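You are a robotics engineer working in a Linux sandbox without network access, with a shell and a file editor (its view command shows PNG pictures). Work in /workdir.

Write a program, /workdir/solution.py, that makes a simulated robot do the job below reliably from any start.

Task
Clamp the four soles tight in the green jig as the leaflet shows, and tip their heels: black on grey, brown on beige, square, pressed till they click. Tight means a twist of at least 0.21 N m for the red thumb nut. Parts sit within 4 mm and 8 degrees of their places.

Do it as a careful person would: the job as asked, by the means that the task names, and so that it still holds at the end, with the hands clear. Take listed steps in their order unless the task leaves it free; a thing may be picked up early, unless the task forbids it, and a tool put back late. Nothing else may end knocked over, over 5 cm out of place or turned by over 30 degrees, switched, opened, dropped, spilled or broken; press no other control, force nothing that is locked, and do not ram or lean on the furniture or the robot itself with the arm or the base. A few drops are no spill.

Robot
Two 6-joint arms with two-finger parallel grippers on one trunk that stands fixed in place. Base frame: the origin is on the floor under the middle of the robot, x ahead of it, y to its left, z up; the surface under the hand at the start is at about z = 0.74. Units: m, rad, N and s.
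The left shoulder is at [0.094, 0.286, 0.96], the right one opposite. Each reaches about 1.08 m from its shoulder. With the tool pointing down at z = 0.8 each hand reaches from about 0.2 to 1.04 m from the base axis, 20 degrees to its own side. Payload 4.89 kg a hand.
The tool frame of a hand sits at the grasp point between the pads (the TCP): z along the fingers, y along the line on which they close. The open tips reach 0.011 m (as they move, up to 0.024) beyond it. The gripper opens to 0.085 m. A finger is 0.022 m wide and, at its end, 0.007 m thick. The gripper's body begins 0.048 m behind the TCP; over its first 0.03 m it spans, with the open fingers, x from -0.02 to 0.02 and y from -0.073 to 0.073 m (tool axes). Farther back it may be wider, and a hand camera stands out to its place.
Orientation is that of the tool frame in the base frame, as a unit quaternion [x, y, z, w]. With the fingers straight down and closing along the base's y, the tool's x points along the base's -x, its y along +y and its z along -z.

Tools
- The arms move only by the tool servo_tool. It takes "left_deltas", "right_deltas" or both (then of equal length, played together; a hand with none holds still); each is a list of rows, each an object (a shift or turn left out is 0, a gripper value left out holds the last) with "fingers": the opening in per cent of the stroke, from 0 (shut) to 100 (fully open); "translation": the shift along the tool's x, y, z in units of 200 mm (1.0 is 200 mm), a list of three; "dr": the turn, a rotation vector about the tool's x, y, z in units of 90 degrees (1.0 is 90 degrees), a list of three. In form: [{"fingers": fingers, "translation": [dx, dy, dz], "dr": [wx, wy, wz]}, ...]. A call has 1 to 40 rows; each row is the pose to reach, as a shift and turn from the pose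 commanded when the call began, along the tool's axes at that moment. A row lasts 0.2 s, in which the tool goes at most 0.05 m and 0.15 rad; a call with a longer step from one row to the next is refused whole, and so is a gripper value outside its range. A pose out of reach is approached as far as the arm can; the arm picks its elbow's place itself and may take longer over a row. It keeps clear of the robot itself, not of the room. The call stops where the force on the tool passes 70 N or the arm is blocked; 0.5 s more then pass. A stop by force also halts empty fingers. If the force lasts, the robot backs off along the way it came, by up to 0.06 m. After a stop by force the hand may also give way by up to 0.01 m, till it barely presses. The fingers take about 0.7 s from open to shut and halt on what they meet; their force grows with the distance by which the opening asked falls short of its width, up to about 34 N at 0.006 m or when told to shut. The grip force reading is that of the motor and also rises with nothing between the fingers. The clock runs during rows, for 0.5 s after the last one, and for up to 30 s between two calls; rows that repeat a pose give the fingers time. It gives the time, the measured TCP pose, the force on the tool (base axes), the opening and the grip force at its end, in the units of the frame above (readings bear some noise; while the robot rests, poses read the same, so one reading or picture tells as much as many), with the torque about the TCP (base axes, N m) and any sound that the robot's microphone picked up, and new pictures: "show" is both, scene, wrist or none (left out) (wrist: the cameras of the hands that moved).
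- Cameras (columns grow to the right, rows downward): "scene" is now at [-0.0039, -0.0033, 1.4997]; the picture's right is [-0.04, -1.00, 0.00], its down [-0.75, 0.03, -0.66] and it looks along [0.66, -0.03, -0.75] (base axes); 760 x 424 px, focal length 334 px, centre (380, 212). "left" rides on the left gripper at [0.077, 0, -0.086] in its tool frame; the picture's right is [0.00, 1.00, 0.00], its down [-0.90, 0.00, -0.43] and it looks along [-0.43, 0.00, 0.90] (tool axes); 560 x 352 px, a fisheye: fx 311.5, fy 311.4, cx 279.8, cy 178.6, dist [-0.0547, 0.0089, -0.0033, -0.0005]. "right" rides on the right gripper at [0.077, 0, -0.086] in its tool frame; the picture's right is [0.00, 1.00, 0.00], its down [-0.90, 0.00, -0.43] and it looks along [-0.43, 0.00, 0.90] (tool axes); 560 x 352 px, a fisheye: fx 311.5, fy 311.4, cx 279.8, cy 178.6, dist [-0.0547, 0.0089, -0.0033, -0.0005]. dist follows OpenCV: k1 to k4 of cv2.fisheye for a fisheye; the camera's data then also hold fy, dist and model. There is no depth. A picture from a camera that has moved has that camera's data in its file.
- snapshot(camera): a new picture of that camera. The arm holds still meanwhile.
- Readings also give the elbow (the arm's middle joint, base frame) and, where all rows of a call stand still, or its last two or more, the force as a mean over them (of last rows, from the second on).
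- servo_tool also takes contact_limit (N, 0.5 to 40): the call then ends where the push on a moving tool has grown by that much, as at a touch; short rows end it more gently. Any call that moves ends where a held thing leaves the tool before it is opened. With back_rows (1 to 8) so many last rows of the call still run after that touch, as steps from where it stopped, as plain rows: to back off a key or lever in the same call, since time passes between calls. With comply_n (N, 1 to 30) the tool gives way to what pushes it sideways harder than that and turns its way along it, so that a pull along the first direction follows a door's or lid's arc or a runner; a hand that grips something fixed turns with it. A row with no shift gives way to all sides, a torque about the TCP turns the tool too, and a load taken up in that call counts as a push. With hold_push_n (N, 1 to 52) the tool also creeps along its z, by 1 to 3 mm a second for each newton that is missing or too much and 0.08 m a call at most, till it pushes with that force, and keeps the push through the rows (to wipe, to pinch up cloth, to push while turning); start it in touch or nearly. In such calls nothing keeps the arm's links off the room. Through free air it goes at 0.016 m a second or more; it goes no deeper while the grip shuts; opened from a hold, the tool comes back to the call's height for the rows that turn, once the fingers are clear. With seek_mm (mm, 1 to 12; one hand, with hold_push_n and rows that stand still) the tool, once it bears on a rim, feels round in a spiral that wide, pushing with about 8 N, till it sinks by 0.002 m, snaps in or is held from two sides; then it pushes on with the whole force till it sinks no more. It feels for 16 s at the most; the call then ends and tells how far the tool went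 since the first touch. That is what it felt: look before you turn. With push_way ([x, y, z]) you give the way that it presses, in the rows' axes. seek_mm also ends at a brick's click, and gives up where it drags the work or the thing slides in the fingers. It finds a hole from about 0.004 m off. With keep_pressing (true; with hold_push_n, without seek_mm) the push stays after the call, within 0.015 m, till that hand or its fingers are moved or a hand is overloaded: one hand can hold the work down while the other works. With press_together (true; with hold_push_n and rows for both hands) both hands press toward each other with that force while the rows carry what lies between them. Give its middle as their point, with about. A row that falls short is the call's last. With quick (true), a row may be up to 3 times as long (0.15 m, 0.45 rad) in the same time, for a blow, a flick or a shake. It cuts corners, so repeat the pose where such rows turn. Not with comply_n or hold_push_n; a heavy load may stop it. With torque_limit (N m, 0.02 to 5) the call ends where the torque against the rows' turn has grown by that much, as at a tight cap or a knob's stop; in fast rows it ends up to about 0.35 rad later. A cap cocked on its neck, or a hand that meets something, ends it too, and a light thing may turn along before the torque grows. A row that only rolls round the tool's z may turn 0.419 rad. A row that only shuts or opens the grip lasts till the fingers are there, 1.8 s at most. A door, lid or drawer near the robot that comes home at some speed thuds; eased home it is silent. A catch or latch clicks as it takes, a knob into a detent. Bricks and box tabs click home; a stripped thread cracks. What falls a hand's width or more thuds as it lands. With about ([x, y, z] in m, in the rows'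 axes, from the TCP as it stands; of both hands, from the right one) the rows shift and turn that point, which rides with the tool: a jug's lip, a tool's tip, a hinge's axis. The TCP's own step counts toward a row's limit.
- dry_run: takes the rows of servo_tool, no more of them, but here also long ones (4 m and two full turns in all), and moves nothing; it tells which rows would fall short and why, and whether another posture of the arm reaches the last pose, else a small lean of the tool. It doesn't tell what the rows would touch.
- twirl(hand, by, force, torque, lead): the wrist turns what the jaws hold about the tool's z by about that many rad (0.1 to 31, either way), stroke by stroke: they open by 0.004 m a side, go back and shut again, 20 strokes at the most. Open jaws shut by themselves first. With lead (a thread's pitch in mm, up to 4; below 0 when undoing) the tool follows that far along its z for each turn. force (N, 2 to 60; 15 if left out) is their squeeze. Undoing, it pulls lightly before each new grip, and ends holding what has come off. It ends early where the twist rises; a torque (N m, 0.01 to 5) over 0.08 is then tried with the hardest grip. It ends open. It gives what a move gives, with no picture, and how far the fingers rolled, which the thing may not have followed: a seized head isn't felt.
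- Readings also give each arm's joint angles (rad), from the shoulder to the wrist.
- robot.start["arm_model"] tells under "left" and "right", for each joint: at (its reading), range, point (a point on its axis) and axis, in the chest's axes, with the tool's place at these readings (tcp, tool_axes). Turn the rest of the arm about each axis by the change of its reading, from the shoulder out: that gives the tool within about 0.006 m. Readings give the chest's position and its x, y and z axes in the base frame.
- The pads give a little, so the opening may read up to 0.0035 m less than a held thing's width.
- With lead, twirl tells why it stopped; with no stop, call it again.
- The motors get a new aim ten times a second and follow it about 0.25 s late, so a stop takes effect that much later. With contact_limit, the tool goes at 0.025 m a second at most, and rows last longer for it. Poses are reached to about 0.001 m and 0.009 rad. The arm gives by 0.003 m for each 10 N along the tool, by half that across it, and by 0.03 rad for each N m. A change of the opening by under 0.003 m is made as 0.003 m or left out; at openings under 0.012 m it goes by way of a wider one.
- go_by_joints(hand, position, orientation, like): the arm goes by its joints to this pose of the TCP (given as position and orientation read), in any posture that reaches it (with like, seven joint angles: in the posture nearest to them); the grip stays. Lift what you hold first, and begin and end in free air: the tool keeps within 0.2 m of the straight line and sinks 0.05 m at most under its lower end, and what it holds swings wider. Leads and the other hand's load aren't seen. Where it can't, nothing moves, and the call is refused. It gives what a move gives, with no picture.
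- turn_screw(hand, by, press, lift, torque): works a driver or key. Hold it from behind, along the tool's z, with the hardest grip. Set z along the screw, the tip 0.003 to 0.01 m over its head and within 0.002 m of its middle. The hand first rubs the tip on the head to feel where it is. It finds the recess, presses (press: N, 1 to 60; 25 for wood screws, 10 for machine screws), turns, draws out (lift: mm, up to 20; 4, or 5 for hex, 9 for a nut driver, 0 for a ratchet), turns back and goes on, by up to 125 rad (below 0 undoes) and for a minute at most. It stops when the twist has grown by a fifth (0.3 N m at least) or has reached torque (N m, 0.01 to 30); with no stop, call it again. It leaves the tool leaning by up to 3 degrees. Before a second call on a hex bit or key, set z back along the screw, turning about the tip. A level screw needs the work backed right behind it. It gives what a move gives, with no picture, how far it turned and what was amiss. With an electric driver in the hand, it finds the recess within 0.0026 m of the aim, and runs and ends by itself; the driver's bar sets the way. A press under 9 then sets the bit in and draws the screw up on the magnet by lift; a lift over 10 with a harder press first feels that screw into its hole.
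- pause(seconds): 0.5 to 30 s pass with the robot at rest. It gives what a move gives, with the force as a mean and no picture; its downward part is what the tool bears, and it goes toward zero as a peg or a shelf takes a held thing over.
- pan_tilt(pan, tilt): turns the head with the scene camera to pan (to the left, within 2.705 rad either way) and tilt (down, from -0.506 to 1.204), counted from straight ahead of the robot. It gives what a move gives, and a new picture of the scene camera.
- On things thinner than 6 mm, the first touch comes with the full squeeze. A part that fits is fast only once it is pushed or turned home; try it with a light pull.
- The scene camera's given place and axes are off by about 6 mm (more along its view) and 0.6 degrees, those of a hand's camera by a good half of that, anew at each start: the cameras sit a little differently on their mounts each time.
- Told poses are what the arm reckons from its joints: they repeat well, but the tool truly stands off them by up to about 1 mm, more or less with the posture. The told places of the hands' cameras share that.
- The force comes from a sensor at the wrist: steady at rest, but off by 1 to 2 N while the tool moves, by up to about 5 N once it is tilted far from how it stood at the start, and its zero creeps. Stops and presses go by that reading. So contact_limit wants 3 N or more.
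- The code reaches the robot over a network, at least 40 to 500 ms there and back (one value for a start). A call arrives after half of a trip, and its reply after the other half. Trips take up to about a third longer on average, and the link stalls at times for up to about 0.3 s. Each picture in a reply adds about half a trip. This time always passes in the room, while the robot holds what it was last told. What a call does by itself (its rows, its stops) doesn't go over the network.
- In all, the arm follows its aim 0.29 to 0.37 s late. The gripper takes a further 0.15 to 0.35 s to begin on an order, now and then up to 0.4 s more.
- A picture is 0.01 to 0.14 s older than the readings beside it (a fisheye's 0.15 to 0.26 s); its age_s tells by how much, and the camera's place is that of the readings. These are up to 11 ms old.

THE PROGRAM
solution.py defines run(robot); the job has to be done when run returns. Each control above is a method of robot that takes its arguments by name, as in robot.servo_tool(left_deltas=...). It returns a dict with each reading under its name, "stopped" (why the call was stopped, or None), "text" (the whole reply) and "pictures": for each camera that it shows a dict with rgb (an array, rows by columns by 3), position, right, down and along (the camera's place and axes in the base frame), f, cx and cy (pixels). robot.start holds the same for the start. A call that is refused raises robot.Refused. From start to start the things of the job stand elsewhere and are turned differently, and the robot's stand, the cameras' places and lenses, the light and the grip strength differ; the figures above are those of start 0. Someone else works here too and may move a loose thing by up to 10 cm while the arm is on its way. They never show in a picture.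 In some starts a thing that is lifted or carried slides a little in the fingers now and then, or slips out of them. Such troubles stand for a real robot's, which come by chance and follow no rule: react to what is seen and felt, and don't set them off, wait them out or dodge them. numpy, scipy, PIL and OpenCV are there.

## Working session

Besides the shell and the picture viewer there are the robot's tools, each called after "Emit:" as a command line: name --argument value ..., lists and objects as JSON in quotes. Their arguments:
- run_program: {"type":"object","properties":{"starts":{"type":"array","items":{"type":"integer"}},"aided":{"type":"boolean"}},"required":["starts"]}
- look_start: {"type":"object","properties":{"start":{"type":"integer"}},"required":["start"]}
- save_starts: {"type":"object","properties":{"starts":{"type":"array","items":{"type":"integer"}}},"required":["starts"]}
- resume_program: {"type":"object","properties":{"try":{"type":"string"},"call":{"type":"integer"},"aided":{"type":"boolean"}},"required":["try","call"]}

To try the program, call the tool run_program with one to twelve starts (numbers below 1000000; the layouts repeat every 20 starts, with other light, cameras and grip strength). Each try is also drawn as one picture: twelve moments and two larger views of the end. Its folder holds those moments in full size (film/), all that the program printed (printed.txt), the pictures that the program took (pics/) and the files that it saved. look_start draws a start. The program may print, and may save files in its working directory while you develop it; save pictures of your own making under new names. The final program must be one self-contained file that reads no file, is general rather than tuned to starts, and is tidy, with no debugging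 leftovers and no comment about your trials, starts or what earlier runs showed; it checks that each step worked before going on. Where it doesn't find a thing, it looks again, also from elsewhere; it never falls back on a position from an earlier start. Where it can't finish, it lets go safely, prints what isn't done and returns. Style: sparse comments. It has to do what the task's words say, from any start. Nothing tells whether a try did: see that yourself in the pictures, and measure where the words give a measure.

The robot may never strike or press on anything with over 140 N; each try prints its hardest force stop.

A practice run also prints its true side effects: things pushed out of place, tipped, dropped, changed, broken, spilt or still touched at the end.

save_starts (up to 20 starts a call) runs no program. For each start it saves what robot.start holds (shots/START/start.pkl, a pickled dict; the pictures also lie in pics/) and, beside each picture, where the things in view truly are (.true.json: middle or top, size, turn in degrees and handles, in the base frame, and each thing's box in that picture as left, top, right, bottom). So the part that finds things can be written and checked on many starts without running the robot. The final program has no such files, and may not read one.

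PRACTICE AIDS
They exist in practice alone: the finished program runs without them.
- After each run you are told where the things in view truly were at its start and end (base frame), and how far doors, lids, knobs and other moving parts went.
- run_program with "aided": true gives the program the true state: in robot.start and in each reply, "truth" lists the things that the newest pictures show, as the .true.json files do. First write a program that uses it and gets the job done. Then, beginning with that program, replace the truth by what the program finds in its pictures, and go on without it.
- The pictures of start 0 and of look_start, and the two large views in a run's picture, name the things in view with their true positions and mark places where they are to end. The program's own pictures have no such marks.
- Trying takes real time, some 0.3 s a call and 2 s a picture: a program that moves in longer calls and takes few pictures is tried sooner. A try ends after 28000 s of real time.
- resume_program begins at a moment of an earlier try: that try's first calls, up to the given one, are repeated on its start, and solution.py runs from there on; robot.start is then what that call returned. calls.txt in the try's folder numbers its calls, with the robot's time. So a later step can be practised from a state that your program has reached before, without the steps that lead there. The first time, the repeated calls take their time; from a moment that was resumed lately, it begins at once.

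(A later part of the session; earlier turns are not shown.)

View /workdir/v/m.png

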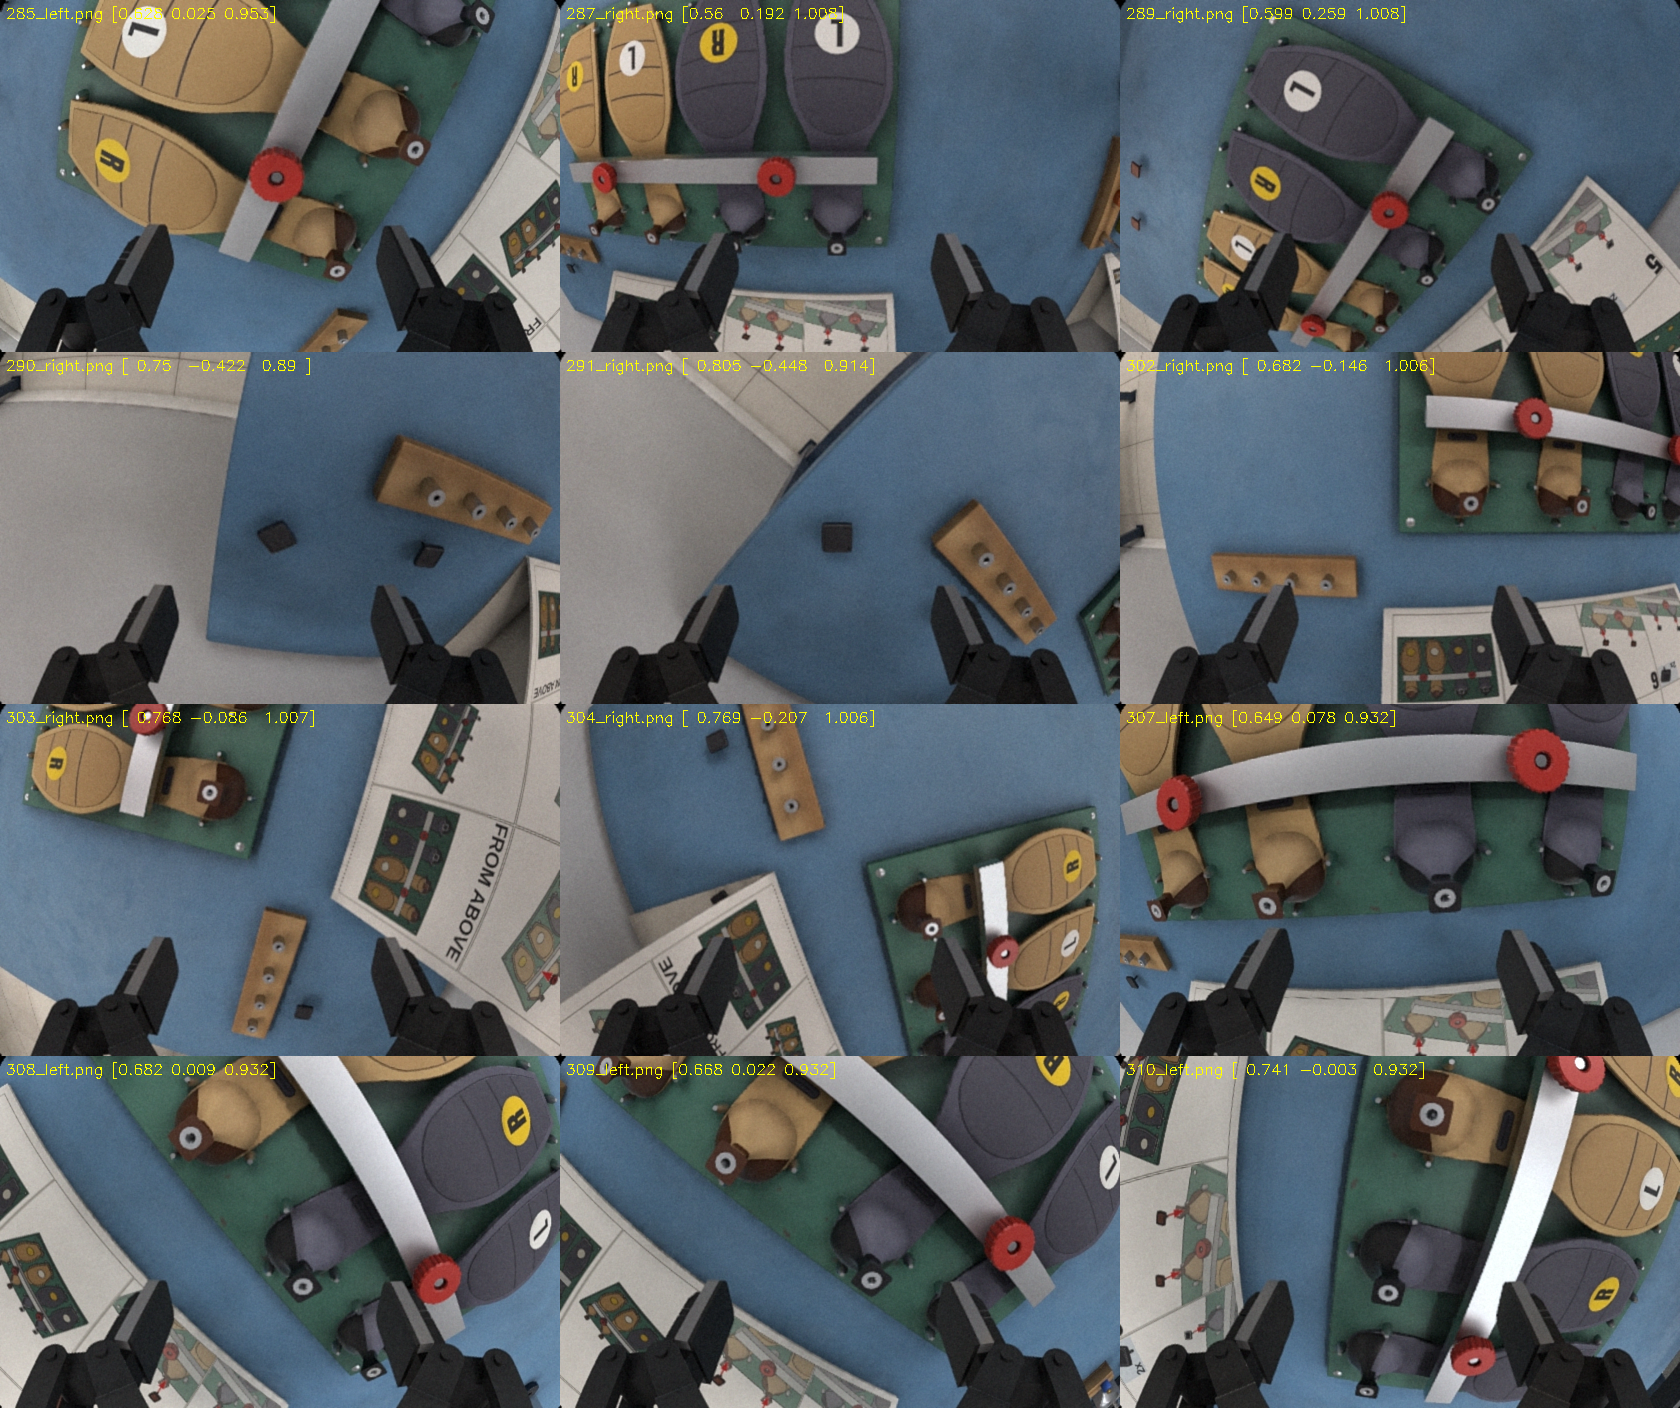

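```bash
cd /workdir && python3 - <<'EOF'
import cv2,glob,json,numpy as np
run='runs/051_start657/pics/'
im=cv2.imread(run+'304_right.png')[140:260,60:240]
a=cv2.resize(im,None,fx=5,fy=5,interpolation=cv2.INTER_CUBIC)
im=cv2.imread(run+'290_right.png')[180:300,380:560]
b=cv2.resize(im,None,fx=5,fy=5,interpolation=cv2.INTER_CUBIC)
cv2.imwrite('v/z.png',np.hstack([a,b]))
EOF
cat src/a_models.py | sed -n 150,290p
```

```text
    parts = marks + [(cylinder(x, 0, 0.0045, [0.0062]), "hole") for x in STUDS]
    depths, rolls, turns = (0.005, 0.002, -0.001), (0.0, 0.12, -0.12), (0.0, math.pi)
    openings, width, widths = (0.036, 0.031), 0.024, (0.018, 0.027)

    def __init__(self):
        super().__init__("clamp bar", placed([0, 0, 0.021], math.pi / 2))

    def over_seat(self, pose):
        return abs(pose[2, 1]) < 0.12 and super().over_seat(pose)

    def parts_at(self, pose):
        if abs(pose[2, 2]) > 0.5:
            return self.marks if self.over_seat(pose) else self.parts
        narrow = [math.copysign(0.012, pose[2, 1])]
        return [(box(span, narrow, (-0.007, 0.007)), "steel") for span in ((-0.175, 0.175), (-0.175, -0.13), (0.13, 0.175))]

    def guesses(self, pose):
        if self.over_seat(pose):
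            return [(unrolled(pose), (0.0, *self.leeway[1:]))]
        return [(unrolled(pose) @ placed([x, 0, 0]), self.leeway) for x in (0, 0.005, -0.005, 0.01, -0.01, 0.015, -0.015)]

    def upsets(self, pose):
        return [unrolled(pose) @ placed([x, y, 0.003], roll=roll)
                for x in (0, 0.007, -0.007) for y in (0, 0.005, -0.005) for roll in (0.4, -0.4, 0.85, -0.85, math.pi / 2)]

    def grip_axes(self):
        return [axis for axis in super().grip_axes() if abs(axis[2]) < 0.3]

    def rightings(self, hold):
        roll = wrapped(math.atan2(hold[1, 2], -hold[2, 2]), math.pi)
        return [(np.clip(roll, -most, most), cost) for most, cost in ((0.75, 0.0), (0.62, 1.0), (0.0, 5.0))]


class Small(Part):
    """A flat head on a stem, which may topple and lie at one of the rests; its frame lies in the middle of the head."""
    cell, distance, play, slant, pace, graze = 0.002, 0.075, 0.004, 0.33, 0.001, 1.5
    room = [box((-0.04, 0.04), (-0.04, 0.04), [0])]

    def guesses(self, pose):
        yaw = heading(pose) if abs(pose[2, 2]) > 0.9 else 0.0
        leans = (0.0, 0.1) if self.over_seat(pose) and self.off_seat(pose)[2, 3] > 0.002 else (0.0,)
        return [(placed(pose[:3, 3], yaw + more), (0.002, 0.002, 0.002, lean, lean, 0.3)) for lean in leans for more in self.yaws]

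    def body(self):
        return np.vstack(self.solids)

    def grip_axes(self):
        axes = [side * self.pose[:3, axis] for axis in (0, 1) for side in (1, -1)]
        return [axis for axis in axes if abs(axis[2]) < 0.72]

    def leans(self):
        return super().leans() + (() if self.upright() else (-0.5, -0.65, -0.8, -0.95, -1.1))

    def ways_down(self, hold):
        rests = [side * rest for rest in self.rests for side in (1, -1) if rest < tilt(self.pose) + 0.3]
        return [(wrapped(rest - lean_of(hold)), 3 * abs(rest)) for rest in [0.0] + rests]


class Nut(Small):
    levels, rests = TABLE + np.array([0.011, 0.025, 0.04, 0.055]), [math.pi / 2, math.pi]
    solids = [cylinder(0, 0, 0.0148, (-0.0056, 0.0062), 24), cylinder(0, 0, 0.008, (-0.0126, 0))]
    parts = [(cylinder(0, 0, 0.0148, (-0.0052, 0.0062), 32), "red")]
    marks = [(cylinder(0, 0, 0.013, [0.005]), "red")]
    depths, openings, width, widths = (0.0085, 0.006, 0.004), (0.044, 0.037), 0.029, (0.026, 0.032)
    turns, proud, askew, touch = np.radians(np.arange(0, 360, 30)), 0.007, math.pi, 4

    def __init__(self, stud):
        super().__init__("red nut", placed([0, stud, 0.0408]))
        self.twists = 0

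    def grip_axes(self):
        across = np.cross(UP, self.pose[:3, 2])
        if np.linalg.norm(across) < 0.3:
            return list(circle(np.zeros(3), 1, 12))
        return [side * across / np.linalg.norm(across) for side in (1, -1)]

    def stem_shows(self, view, pose):
        """How well the picture bears out the hub's end and the hole's mouth."""
        def redness(height, radius):
            ring = apply(pose, circle(height * UP, radius))
            return likeness(view.sample(view.tones, view.project(ring)[None]), "red").mean()

        facing = pose[:3, 2] @ view.toward(pose[:3, 3])
        mouth = 0.0062 if facing < 0 else -0.0126
        return redness(-0.0116, 0.007) + abs(facing) * (redness(mouth, 0.0052) - redness(mouth, 0.003))


class Tip(Small):
    yaws, levels = np.radians([0, 30, 60]), TABLE + np.array([0.004, 0.015, 0.027, 0.04])
    support, rests = 0.52, [0.98, 1.45, math.pi / 2, math.pi]
    solids = [np.vstack([box((-x, x), (-y, y), (-0.0024, 0.0024)) for x, y in ((0.0089, 0.008), (0.008, 0.0089))]),
              cylinder(0, 0, 0.0015, (-0.0142, 0), 8)]
    depths, openings, width, widths = (0.0055, 0.004, 0.0025, 0.001), (0.028, 0.023), 0.018, (0.0155, 0.02)
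    turns, proud, askew, touch, shy = np.radians([0, 90, 180, 270]), 0.0055, 0.11, 3, 0.002

    def __init__(self, colour):
        super().__init__(f"{colour} tip")
        head = np.vstack([box((-x, x), (-y, y), (-0.001, 0.0022)) for x, y in ((0.0087, 0.0077), (0.0077, 0.0087))])
        self.parts, self.marks = [(head, colour)], [(cylinder(0, 0, 0.007, [0.002]), colour + "ish")]

    def stem_shows(self, view, pose):
        """How clearly the picture shows the peg as a streak; behind the head it needn't."""
        ray = view.toward(pose[:3, 3])
        across = np.cross(pose[:3, 2], ray)
        peg = apply(pose, np.linspace(-0.004, -0.012, 9)[:, None] * UP)
        lines = peg[:, None] + np.linspace(-0.0045, 0.0045, 19)[:, None] * across / np.linalg.norm(across)
        profile = view.sample(view.tones, view.project(lines)).mean(0)
        left, right = profile[6:13] - profile[:7], profile[6:13] - profile[12:]
        streak = np.linalg.norm(np.minimum(np.abs(left), np.abs(right)) * (left * right > 0), axis=1).max()
        return max(streak, 0.1) if pose[:3, 2] @ ray < -0.7 else streak


class Holder(Thing):
    yaws = np.radians(np.arange(0, 180, 5))
    support = 0.5
    solids = [box((-0.08, 0.08), (-0.02, 0.02), (0, 0.012))]
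    solids += [cylinder(x, 0, 0.0054, (0, 0.026)) for x in (-0.054, -0.018, 0.018, 0.054)]
    marks = [(solids[0], "beige")]
    parts = marks + [(socket[16:], "steel") for socket in solids[1:]]


class Leaflet(Thing):
    """It stands behind the jig, so far to the side; its frame lies in the middle of its front foot."""
    yaws = np.radians(np.arange(-30, 31, 2))
    leeway, support = (0.003, 0.0, 0.0, 0.0, 0.0, 0.03), 0.3
    solids = [box((0.193 * part, 0.2), (-0.21, 0.21), (0, 0.265 * (part + 0.0125))) for part in np.arange(0, 1, 0.0125)]
    marks = [(box((0, 0.04), (-0.21, 0.21), [0.002]), "steel")]
    parts = [(np.vstack([box([0], (-0.21, 0.21), [0]), box([0.03], (-0.21, 0.21), [0.041])]), "steel")]

    def __init__(self, name, aside):
        super().__init__(name)
        self.aside = aside

    def belongs(self, in_jig):
        return in_jig[0, 3] > 0.148 and self.aside[0] <= abs(in_jig[1, 3]) < self.aside[1]

    def guesses(self, pose):
        return [(pose @ placed([x, 0, 0]), self.leeway) for x in (0, 0.007, -0.007)]
```

View /workdir/v/z.png

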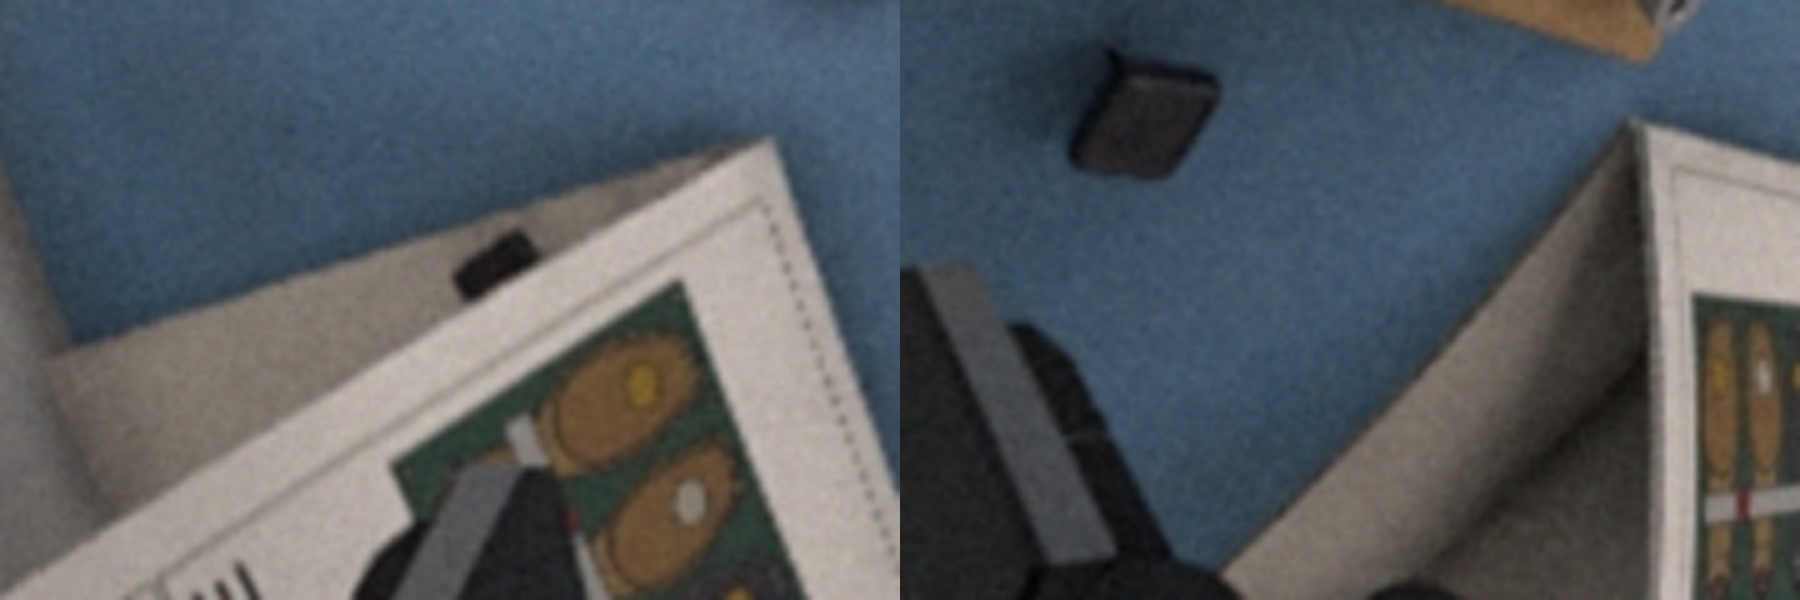

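```bash
cd /workdir && cat src/e_terrain.py; cat src/d_arm.py; cat dev/troute.py
```

```text
# ---------------------------------------------------------------- room to move

LANES = ((0, 0.04), (0, -0.13), (0, -0.17), (1, 0.23), (1, -0.23))


class Terrain:
    """Heights of all that stands on the table, up to the wall behind it."""
    CELL = 0.001
    CORNER = np.array([0.1, -0.95])
    SIZE = np.array([1250, 1900])

    def __init__(self, solids, wall=math.inf):
        self.wall = wall
        heights = np.full(self.SIZE, TABLE, np.float32)
        for solid in sorted(solids, key=lambda points: points[:, 2].max()):
            outline = cv2.convexHull(np.ascontiguousarray(self.cells(solid)[:, ::-1]))
            cv2.fillConvexPoly(heights, outline, float(solid[:, 2].max()))
        self.grown = {0: heights}

    def cells(self, points):
        return np.rint((points[..., :2] - self.CORNER) / self.CELL).astype(np.int32)

    def heights(self, points, margin=0):
        """The top of everything within margin (mm) of each point."""
        if margin not in self.grown:
            disc = cv2.getStructuringElement(cv2.MORPH_ELLIPSE, (2 * margin + 1,) * 2)
            self.grown[margin] = cv2.dilate(self.grown[0], disc)
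        cells = np.clip(self.cells(points), 0, self.SIZE - 1)
        return self.grown[margin][cells[..., 0], cells[..., 1]] + (points[..., 0] > self.wall)

    def headroom(self, points, margin=0):
        return float((points[..., 2] - self.heights(points, margin)).min())

    def clearance(self, points):
        """The widest margin (mm) with which the points are free; below 0, how deep they dip in."""
        for margin in (9, 6, 4, 3, 2, 1, 0):
            room = self.headroom(points, margin)
            if room > 0.001:
                return margin
        return 1000 * room - 1

    def level(self, row, points, gap):
        """The lowest height of a tool that has these coordinates otherwise."""
        return gap - self.headroom(apply(tool_pose([*row[:2], 0], *row[3:]), points), 9)

    def skim(self, rows, points, gap):
        """These coordinates, as low as the tool passes, with ramps up and down."""
        distance = np.abs(np.arange(len(rows)) - np.arange(len(rows))[:, None])
        heights = ([self.level(row, points, gap) for row in rows] - 0.01 * np.maximum(distance - 1, 0)).max(1)
        return np.column_stack([rows[:, :2], heights, rows[:, 3:]])


def short_steps(corners):
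    return np.vstack([np.linspace(first, last, math.ceil(apart(first, last) / 0.014 + 10 * np.abs(last - first)[3:].sum()) + 1)
                      for first, last in zip(corners, corners[1:])])


def route(arm, goal, terrain, points, jig):
    """A low and short way to the goal, straight or along a lane beside or across the jig, best well within reach.

    An empty hand stays over all on its way if it can; a load keeps near the ground, a small one off the jig's pockets.
    """
    start, end = arm.here(), arm.coordinates(goal)
    ways, options = [[start, end]], []
    for axis, offset in LANES if jig is not None else ():
        ways.append([start, *(np.where(np.arange(6) == axis, jig[axis, 3] + offset, corner) for corner in (start, end)), end])
    for corners in ways:
        straight = short_steps(corners)
        rows = terrain.skim(straight, points, 0.015)
        level = rows[:, 2].max()
        cost = max(level, min(start[2], end[2])) + 0.02 * sum(map(apart, corners, corners[1:]))
        if arm.load is None:
            high = [np.r_[corner[:2], max(corner[2], level), corner[3:]] for corner in corners]
            close = np.maximum(rows, straight)
            options += [(cost, high, short_steps(high)), (cost + 2, close, close)]
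        else:
            over = apply(inverse(jig), rows[:, :3])[:, :2]
            pockets = ((over > PLATE.min(0)[:2]) & (over < [0.02, PLATE[:, 1].max()])).all(1)
            cost += rows[:, 2].mean() + 0.0005 * len(rows) + 0.01 * pockets.sum() * isinstance(arm.load, Small)
            options.append((cost, rows, rows))
    best, lowest = None, math.inf
    for cost, way, rows in sorted(options, key=lambda option: option[0]):
        for pose in (tool_pose(row[:3], *row[3:]) for row in rows[:3:-2]):
            if cost < lowest and arm.posture(pose) is None:
                cost += math.inf if arm.posture(pose, 0) is None else 0.02
        if cost < lowest:
            best, lowest = list(way), cost
    if best is None:
        raise Trouble("there is no free way")
    return best + [end]


# ---------------------------------------------------------------- arms

class Arm:
    def __init__(self, robot, side):
        self.robot, self.side = robot, side
        self.outward = 1 if side == "left" else -1
        self.model = {key: np.array(value, float) for key, value in robot.start["arm_model"][side].items()}
        self.chest = rigid(np.array(robot.start["chest axes"]).T, robot.start["chest position"])
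        self.bases = [apply(self.chest, model["point"][0]) for model in map(robot.start["arm_model"].get, ("left", "right"))]
        self.lens = Lens(robot.start["pictures"][side], robot.start[side + "_position"])
        self.take(robot.start)
        self.aim = self.pose
        self.sight = self.jig = self.load = self.hold = self.least = self.origin = None
        self.parked, self.barred = False, []

    def take(self, reply):
        self.reply = reply
        turn = Rotation.from_quat(reply[self.side + "_orientation"]).as_matrix()
        self.pose = rigid(turn, reply[self.side + "_position"])
        self.joints = np.array(reply[self.side + "_joint angles"], float)
        self.opening = reply[self.side + "_gripper_width"]
        self.force = np.array(reply[self.side + "_contact_force"], float)
        self.torque = np.array(reply[self.side + "_wrist_torque"], float)
        self.stopped = reply["stopped"] or ""
        if "out of reach" in reply["text"]:
            self.stopped += "out of reach"
            self.barred.append(self.pose)

    def forward(self, joints):
        pose, axes, points = self.chest, [], []
        for axis, point, angle in zip(self.model["axis"], self.model["point"], joints - self.model["at"]):
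            axes.append(pose[:3, :3] @ axis)
            points.append(apply(pose, point))
            turn = turned(axis * angle)
            pose = pose @ rigid(turn, point - turn @ point)
        return pose @ rigid(self.model["tool_axes"].T, self.model["tcp"]), np.array(axes), np.array(points)

    def posture(self, goal, spare=0.02):
        """Joint angles for this tool pose, within their ranges and clear of the robot with something to spare, or None."""
        wrist = apply(goal, -0.29 * UP)
        if (wrist[0] < 0.19 + spare / 2 or min(apart(wrist, base) for base in self.bases) < 0.22 + 2 * spare
                or any(np.abs((goal - pose) * [1, 1, 1, 6]).max() < 10 * spare for pose in self.barred)):
            return None
        joints = self.model["at"].copy()
        joints[6] = joints[0] + self.outward * tool_angles(goal)[0]
        for _ in range(30):
            pose, axes, points = self.forward(joints)
            error = np.r_[goal[:3, 3] - pose[:3, 3], turn_of(goal @ inverse(pose))]
            if np.abs(error).max() < 1e-3:
                joints[6] = wrapped(joints[6])
                low, high = self.model["range"].T
                free = (low < high) * (0.02 + spare)
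                easy = (joints[3] > 0.25 + 5 * spare and abs(joints[5] - math.pi / 2) < 1.29 - 2 * spare
                        and points[4:6, 2].min() > TABLE + 0.09 + spare / 2)
                return joints if easy and (joints >= low + free).all() and (joints <= high - free).all() else None
            jacobian = np.hstack([np.cross(axes, pose[:3, 3] - points), axes]).T
            step = jacobian.T @ np.linalg.solve(jacobian @ jacobian.T + 1e-4 * np.eye(6), error)
            joints += step / max(1, np.abs(step).max() / 0.4)
        return None

    def coordinates(self, pose, joints=None):
        """Place and angles of a tool pose, its yaw counted as the wrist has to turn."""
        joints = self.posture(pose, 0) if joints is None else joints
        if joints is None:
            raise Trouble("a place is out of reach")
        angles = tool_angles(pose)
        wrist = self.outward * (joints[6] - joints[0])
        angles[0] = wrist + wrapped(angles[0] - wrist)
        return np.r_[pose[:3, 3], angles]

    def here(self):
        return self.coordinates(self.aim, self.joints)

    def servo(self, rows, **options):
        try:
            self.take(self.robot.servo_tool(**{self.side + "_deltas": rows}, **options))
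        except self.robot.Refused as refusal:
            raise Trouble(f"a move was refused: {refusal}")
        if self.stopped:
            self.aim = self.pose

    def follow(self, corners, step=0.04, opening=None, rest=2, show=None, **options):
        """Goes through these coordinates in straight legs, resting at each; tells whether it got there unstopped."""
        poses, last = [], self.here()
        for corner in corners:
            change = np.abs(corner - last)
            if change.max() > 1e-6 or corner is corners[-1]:
                count = max(1, math.ceil(max(np.linalg.norm(change[:3]) / step, change[3:].sum() / 0.14)))
                poses += [tool_pose(row[:3], *row[3:]) for row in np.linspace(last, corner, count + 1)[1:]]
                poses += poses[-1:] * rest
                last = corner
        while poses:
            batch, poses = poses[:40], poses[40:]
            rows = []
            for pose in batch:
                change = inverse(self.aim) @ pose
                rows.append({"translation": (change[:3, 3] / 0.2).tolist(),
                             "dr": (turn_of(change) / (math.pi / 2)).tolist()})
                if opening is not None:
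                    rows[-1]["fingers"] = 100 * opening / FULL_OPENING
            self.aim = batch[-1]
            self.servo(rows, **options, **({"show": show} if show and not poses else {}))
            if self.stopped:
                return False
        if np.abs(self.pose - self.aim)[:3, 3].max() > 0.003:
            self.aim = self.pose
        return True

    def shift(self, by, **options):
        return self.follow([self.here() + np.r_[by, 0, 0, 0]], **options)

    def withdraw(self):
        """Draws the fingers up, along their own faces."""
        across = self.pose[:3, 1]
        self.shift(0.03 * (UP - across[2] * across) / math.hypot(*across[:2]), step=0.015, rest=0)

    def lower(self, height, touch, step):
        """Feels its way down to this height; tells by how much a touch kept it above."""
        drop = self.pose[2, 3] - height
        if drop > 0:
            self.shift(-drop * UP, step=max(step, drop / 36), contact_limit=touch)
        return self.pose[2, 3] - height

    def push(self, force, rows, **options):
        """Presses straight down with this force."""
        self.servo([{}] * rows, hold_push_n=force, push_way=(-UP @ self.pose[:3, :3]).tolist(), **options)
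        self.aim = self.pose

    def twirl(self, by, torque):
        try:
            self.take(self.robot.twirl(hand=self.side, by=by, force=15, torque=torque, lead=math.copysign(PITCH, by)))
        except self.robot.Refused as refusal:
            raise Trouble(f"a turn was refused: {refusal}")
        self.aim = self.pose

    def settle(self, goal, within=0.0005):
        """Takes out what the tool stands off the goal in free air."""
        for _ in range(3):
            off = goal[:3, 3] - self.pose[:3, 3]
            twist = turn_of(goal @ inverse(self.pose))
            if np.abs(off).max() < within and np.abs(twist).max() < 10 * within:
                break
            aim = rigid(turned(twist) @ self.aim[:3, :3], self.aim[:3, 3] + off)
            self.follow([self.coordinates(aim, self.joints)], rest=1)

    def grip(self, opening):
        aim = self.aim
        for _ in range(3):
            self.servo([{"fingers": 100 * opening / FULL_OPENING}])
            if not self.stopped:
                break
        self.aim = aim

    def picture(self):
        if self.side not in self.reply.get("pictures", {}):
            self.servo([{}], show="wrist")
        self.sight = View(self.reply["pictures"][self.side], self.lens, self.pose, self.opening)
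        return self.sight

    def sees(self, tool, points):
        """Whether the camera would show all these points with the tool at that pose."""
        return self.sight.shows(apply(self.sight.tool @ inverse(tool), points)).min() > 0.5

    def eye(self, tool):
        return apply(tool @ inverse(self.sight.tool), self.sight.eye)
from odd import *
np.set_printoptions(precision=3,suppress=True,linewidth=200)
d=odd('047_start604'); s=d['shots'][0]; b,th=state(d,s)
th.pose=placed([.457,0,.7542]); tip=[t for t in b.tips if apart(t.place,[.8869,-.0256])<.01][0]
arm=b.arms[0]; arm.sight=sview(d,s['views'][-1])
def at(pose):
    arm.pose=arm.aim=pose; arm.joints=arm.posture(pose,0)
at(tool_pose([.457,0,.81]))
m=Planner(b,tip).best(False); print(m.arm.side, m.grasp.tool[:3,3], tool_angles(m.grasp.tool))
y,p=tool_angles(m.grasp.tool)[:2]
poses=b.viewpoints(m.arm,tip,y,p)[::-1]
for q in poses: print(q[:3,3],tool_angles(q), m.arm.posture(q))
at(poses[0]); pts=hand_points(FULL_OPENING); T=b.terrain()
for goal in poses:
    start,end=arm.here(),arm.coordinates(goal)
    rows=T.skim(short_steps([start,end]),pts,.015); print(start,end,len(rows),rows[:,2])
    try: print(route(arm,goal,T,pts,b.jig))
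    except Trouble as t: print(t)
print('----')
arm=b.arms[1]; at(tool_pose([.42,-.6,1.0])); goal=poses[0]
start,end=arm.here(),arm.coordinates(goal)
ways=[[start,end]]+[[start,*(np.where(np.arange(6)==axis,b.jig[axis,3]+o,c) for c in (start,end)),end] for axis,o in LANES]
for corners in ways:
    rows=T.skim(short_steps(corners),pts,.015); level=rows[:,2].max()
    way=[np.r_[c[:2],max(c[2],level),c[3:]] for c in corners]; rows=short_steps(way)
    bad=[r for r in rows if arm.posture(tool_pose(r[:3],*r[3:]),0) is None]
    print('level %.3f'%level,len(rows),len(bad),bad[:1],bad[-1:])
print('====')
t=time.process_time(); print(np.array(route(arm,goal,T,pts,b.jig))[::12], time.process_time()-t)
at(goal); print(np.array(route(arm,tool_pose([.42,-.6,1.0]),T,pts,b.jig))[::12])
```

```bash
cd /workdir && cat src/g_hands.py; sed -n 1,60p src/a_models.py
```

```text
# ---------------------------------------------------------------- choosing a grasp

Grasp = collections.namedtuple("Grasp", "tool axis openings square")
Move = collections.namedtuple("Move", "arm grasp opening release parting seating")
CRAMPED = {9: 0.0, 6: 0.03, 4: 0.1, 3: 0.2, 2: 0.4, 1: 0.7, 0: 1.2}
DETOUR = 4.0


def leaned(place, yaw, pitch, roll):
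    """A tool pose that is pitched about its closing line, whatever its roll."""
    return tool_pose(place, yaw, 0, roll) @ placed([0, 0, 0], 0, -pitch)


def pinch(part, axis, pitch, roll, depth):
    """The tool's pose with the pads round the part's point and their lowest corner that far below it."""
    sine, cosine = abs(math.sin(pitch)), math.cos(pitch)
    aside = (0.011 - depth / (sine + cosine)) * min(1, abs(pitch) / 0.45)
    beyond = (depth - (0.011 - aside) * sine) / cosine
    roll += np.clip(math.asin(axis[2]), -0.35, 0.35)
    pose = leaned(apply(part.pose, part.point), math.atan2(-axis[0], axis[1]), pitch, roll)
    return pose @ placed([-math.copysign(aside, pitch), 0, beyond - finger_reach(part.width)])


def hold_of(tool, part, axis):
    """The part's pose in the tool's frame once the pads have squared and centred it."""
    hold = inverse(tool) @ part.pose
    turn = turned(np.cross(axis @ tool[:3, :3], [0, 1, 0]))
    return rigid(turn @ hold[:3, :3], apply(hold, part.point) * [1, 0, 1]) @ placed(-part.point)


def awkwardness(arm, tool):
    yaw, pitch, roll = np.abs(tool_angles(tool))
    return 0.1 * yaw + 1.5 * (pitch + roll) - 0.3 * arm.outward * tool[1, 3]


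class Planner:
    """Finds the roomiest way for one of the arms to take a part to its seat, or else to a free spot."""

    def __init__(self, bench, part):
        self.bench, self.part, self.terrain, self.known = bench, part, bench.terrain(part), {}
        self.spots = self.free_spots()

    def free_spots(self):
        """Places on the bare table before the jig, within the reach of both arms, with yaws for the tool."""
        bench, small = self.bench, isinstance(self.part, Small)
        ground = np.vstack([skin(solid, 0.01) for solid in self.part.room]) * (1 if small else 1.15)
        spots = []
        for x, y in itertools.product((-0.25, -0.3, -0.35, -0.4), np.arange(-0.25, 0.26, 0.05)):
            spot = np.array([bench.jig[0, 3] + x, y, TABLE])
            points = apply(placed(spot, math.pi / 2), ground)
            bare = self.terrain.heights(points, 9).max() < TABLE + 0.001
            inside = bench.on_table(points.min(0), 0.02) and bench.on_table(points.max(0), 0.02)
            if bare and inside and apart(spot, self.part.place) > 0.03 * self.part.upright():
                spots.append((abs(y) + abs(x + 0.3) + 0.3 * apart(spot, self.part.place), spot))
        shared = (spot for _, spot in sorted(spots, key=lambda pair: pair[0])
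                  if all(arm.posture(tool_pose(spot + 0.05 * UP)) is not None for arm in bench.arms))
        yaws = np.radians([0, 60, -60, 120, -120] if small else [90, -90])
        return list(itertools.product(itertools.islice(shared, 2), yaws))

    def fit_hand(self, arm, tool, openings):
        """The cost of having the hand there, and the opening that suits the place."""
        key = arm.side, openings, (tool[:3] + 0.1234).round(3).tobytes()
            best = math.inf, None
            for rank, opening in enumerate(openings):
                room = self.terrain.clearance(apply(tool, np.vstack([hand_points(opening), hand_points(self.part.width)])))
                cost = 0.25 * rank + CRAMPED.get(room, 1.5 - 2 * room)
                if room > -self.part.graze and cost < best[0]:
                    best = cost, opening
            rise = max(0.08, 0.02 - self.terrain.headroom(apply(tool, hand_points(FULL_OPENING)), 9))
            able = best[1] and all(arm.posture(shifted(tool, step * UP)) is not None for step in (rise, 0))
            self.known[key] = (best[0] + 3 * (rise - 0.08), best[1]) if able else (math.inf, None)

    def releases(self, arm, grasp, seating):
        """Tool poses for letting go, each with a cost and whether the part is then in its seat."""
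        part, hold = self.part, hold_of(grasp.tool, self.part, grasp.axis)
        for turn in part.turns if seating and grasp.square else ():
            yield 0.0, arm.jig @ part.seat @ placed(part.proud * UP, turn) @ inverse(hold), True
        if grasp.square:
            leans = [(pitch, 0.0, cost) for pitch, cost in part.ways_down(hold)]
        else:
            leans = [(tool_angles(grasp.tool)[1], roll, cost) for roll, cost in part.rightings(hold)]
        for pitch, roll, cost in leans:
            tool = leaned([0, 0, 0], 0, pitch, roll)
            lowest = apply(tool @ hold, np.vstack(part.solids))[:, 2].min()
            fall = max(0.0, lowest + 0.0012 - apply(tool, hand_points(part.width))[:, 2].min())
            for spot, yaw in self.spots if fall < 0.015 else ():
                tool = leaned([0, 0, 0], yaw, pitch, roll)
                yield DETOUR + cost + 100 * fall, shifted(tool, spot - np.r_[(tool @ hold)[:2, 3], lowest - fall]), False

    def square_grasps(self):
        part = self.part
        for axis, pitch, roll in itertools.product(part.grip_axes(), part.leans(), part.rolls):
            for (rank, depth), along in itertools.product(enumerate(part.depths), part.alongs):
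                tool = shifted(pinch(part, axis, pitch, roll, depth), along * part.pose[:3, 0])
                yield 0.3 * rank + 100 * abs(along), Grasp(tool, axis, part.openings, True)

    def rough_grasps(self):
        """Any hold on a part that lies too cramped or too askew for a square one, best below its widest line."""
        part = self.part
        points, asides = np.vstack(part.standing()) - part.place, (0, 0.005, -0.005, 0.009, -0.009)
        for axis in apply(placed([0, 0, 0], heading(part.pose)), circle(np.zeros(3), 1, 16)):
            across = points @ axis
            opening = round(2 * np.abs(across).max() + 0.005, 3)
            if opening > FULL_OPENING:
                continue
            widest = min(points[side > side.max() - 0.002, 2].max() for side in (across, -across))
            for pitch, aside, rise in itertools.product((0, 0.3, -0.3), asides, (0.002, 0.006, 0.01, 0.014)):
                end = points[:, 2].min() + rise
                tool = pinch(part, axis, pitch, 0, -end) @ placed([aside, 0, 0])
                yield 60 * (abs(aside) + rise) + 2 * (end > widest - 0.002), Grasp(tool, axis, (opening,), False)

    def best(self, seating, favourite=None):
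        return self.choose(self.square_grasps(), seating, favourite) or self.choose(self.rough_grasps(), False, favourite)

    def choose(self, grasps, seating, favourite):
        part, options, best, least = self.part, [], None, math.inf
        for cost, grasp in grasps:
            cost += 0.4 * sum(np.abs((grasp.tool - failed) * [1, 1, 1, 25]).max() < 0.1 for failed in part.failed_grasps)
            options += [(cost + awkwardness(arm, grasp.tool) - 0.5 * (arm is favourite), arm, grasp) for arm in self.bench.arms]
        for cost, arm, grasp in sorted(options, key=lambda option: option[0]):
            if cost + DETOUR * (not seating) - 0.15 > least:
                break
            cramped, opening = self.fit_hand(arm, grasp.tool, grasp.openings)
            if opening is None:
                continue
            releases = []
            for more, release, seats in self.releases(arm, grasp, seating):
                if -release[2, 2] > 0.35:
                    swing = np.linalg.norm(turn_of(inverse(grasp.tool) @ release))
                    releases.append((cost + cramped + more + awkwardness(arm, release) + 0.1 * swing, release, seats))
            for total, release, seats in sorted(releases, key=lambda option: option[0]):
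                if total >= least:
                    break
                cramped, parting = self.fit_hand(arm, release, part.partings or grasp.openings)
                if total + cramped < least:
                    best, least = Move(arm, grasp, opening, release, parting, seats), total + cramped
        return best

    def slides(self, body):
        """Shifts that take the part freely to where a plain grasp has room, each with a cost."""
        part, terrain = self.part, self.terrain
        hands = [apply(pinch(part, axis, 0, 0, part.depths[0]), hand_points(part.openings[0])) for axis in part.grip_axes()]

        def sunk(shift):
            return (terrain.heights(body + shift) > body[:, 2] + 0.003).sum()

        for way in circle(np.zeros(3), 1, 24):
            for length in np.arange(0.006, 0.12, 0.006):
                if sunk(length * way) > sunk(0) or not self.bench.on_table(part.place + length * way, 0.02):
                    break
                room = max(terrain.clearance(hand + length * way) for hand in hands)
                yield CRAMPED.get(room, 1.5 - room / 10) + 5 * length, (length + 0.002) * way
                if room == 9:
                    break

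    def drag(self):
        """An arm, the pose in which its shut fingers rest on the part's top, and the shift that draws it into the open."""
        body = apply(self.part.pose, self.part.body())
        near = body[np.linalg.norm((body - apply(self.part.pose, self.part.point))[:, :2], axis=1) < 0.02]
        crest = near[near[:, 2] > near[:, 2].max() - 0.0015].mean(0)
        options = []
        for yaw, pitch, aside in itertools.product(np.radians(np.arange(-180, 180, 15)), (0, 0.3, -0.3), (0, 0.007, -0.007)):
            tool = tool_pose(crest, yaw, pitch) @ placed([aside, 0, -finger_reach(0)])
            options += [(awkwardness(arm, tool) + 50 * abs(aside), arm, tool) for arm in self.bench.arms]
        options = [(arm, tool) for _, arm, tool in sorted(options, key=lambda option: option[0])
                   if self.terrain.clearance(apply(tool, hand_points(0))) >= 0 and arm.posture(tool) is not None]
        for _, shift in sorted(self.slides(body), key=lambda option: option[0]):
            for arm, tool in options:
                hands = apply(tool, hand_points(0)) + np.linspace(0.25, 1, 4)[:, None, None] * shift
                if self.terrain.headroom(hands) > 0.001 and arm.posture(shifted(tool, shift)) is not None:
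                    return arm, tool, shift
        raise Trouble(f"the {self.part.name} can't be got at")


# ---------------------------------------------------------------- the kit
# The jig's frame lies on its plate between the studs, x toward the heels.

PLATE = box((-0.172, 0.103), (-0.19, 0.19), (-0.012, 0))
JIG_TOP = TABLE + 0.012
SLOTS = (0.1425, 0.0475, -0.0475, -0.1425)
STUDS = (0.095, -0.095)
JIG_SOLIDS = ([PLATE, box((-0.171, -0.142), (-0.185, 0.185), (0, 0.011))]
              + [cylinder(x, slot + y, 0.004, (0, 0.011))
                 for slot in SLOTS for x, y in ((0.058, 0.03), (0.058, -0.03), (0.092, 0))]
              + [cylinder(0, y, radius, (0, top)) for y in STUDS for radius, top in ((0.009, 0.012), (0.004, 0.042))])
JIG_MARKS = ([(cylinder(0.0618, slot, 0.023, [0], 32), "tan") for slot in SLOTS]
             + [(cylinder(-0.109, slot, 0.017, [0], 32), colour) for slot, colour in zip(SLOTS, ("white", "yellow") * 2)])
RING = np.array([0.1056, 0, 0.0457])
LABEL = np.array([-0.0702, 0, 0.016])
SOLE_WIDTHS = ((-0.121, 0.021), (-0.09, 0.033), (-0.07, 0.039), (-0.045, 0.043), (-0.02, 0.041), (0.0, 0.033),
               (0.025, 0.023), (0.05, 0.022), (0.09, 0.025), (0.11, 0.021), (0.125, 0.009))


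class Thing:
    """A loose thing.

    solids: what to keep clear of. marks: outlines and colours that a top view shows, sought at these yaws and levels.
    parts: what is fitted to the pictures, the pose giving by about the leeway; a true fit has at least this support.
    frame: the jig's pose as the arm that last saw the thing reckons it. seen: measured closely and left alone since.
    last: the last place where it surely was.
    """
    cell, yaws, levels = 0.004, [0.0], [TABLE]
    leeway, support = (0.002, 0.002, 0.002, 0.0, 0.0, 0.1), 0.6

    def __init__(self, name):
        self.name, self.pose, self.frame, self.last = name, None, None, None
        self.seen = self.fast = False

    @property
    def place(self):
        return self.pose[:3, 3]

    def standing(self):
        return [] if self.pose is None else [apply(self.pose, solid) for solid in self.solids]

    def belongs(self, in_jig):
        return True

    def parts_at(self, pose):
        return self.parts

    def guesses(self, pose):
        return [(pose, self.leeway)]

    def upsets(self, pose):
        """Guesses for the case that it lies tipped over where this pose fits it badly."""
        return []


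class Part(Thing):
    """A thing that goes to a seat in the jig, in any of its turns, and rests up to `proud` above it till made fast.
```

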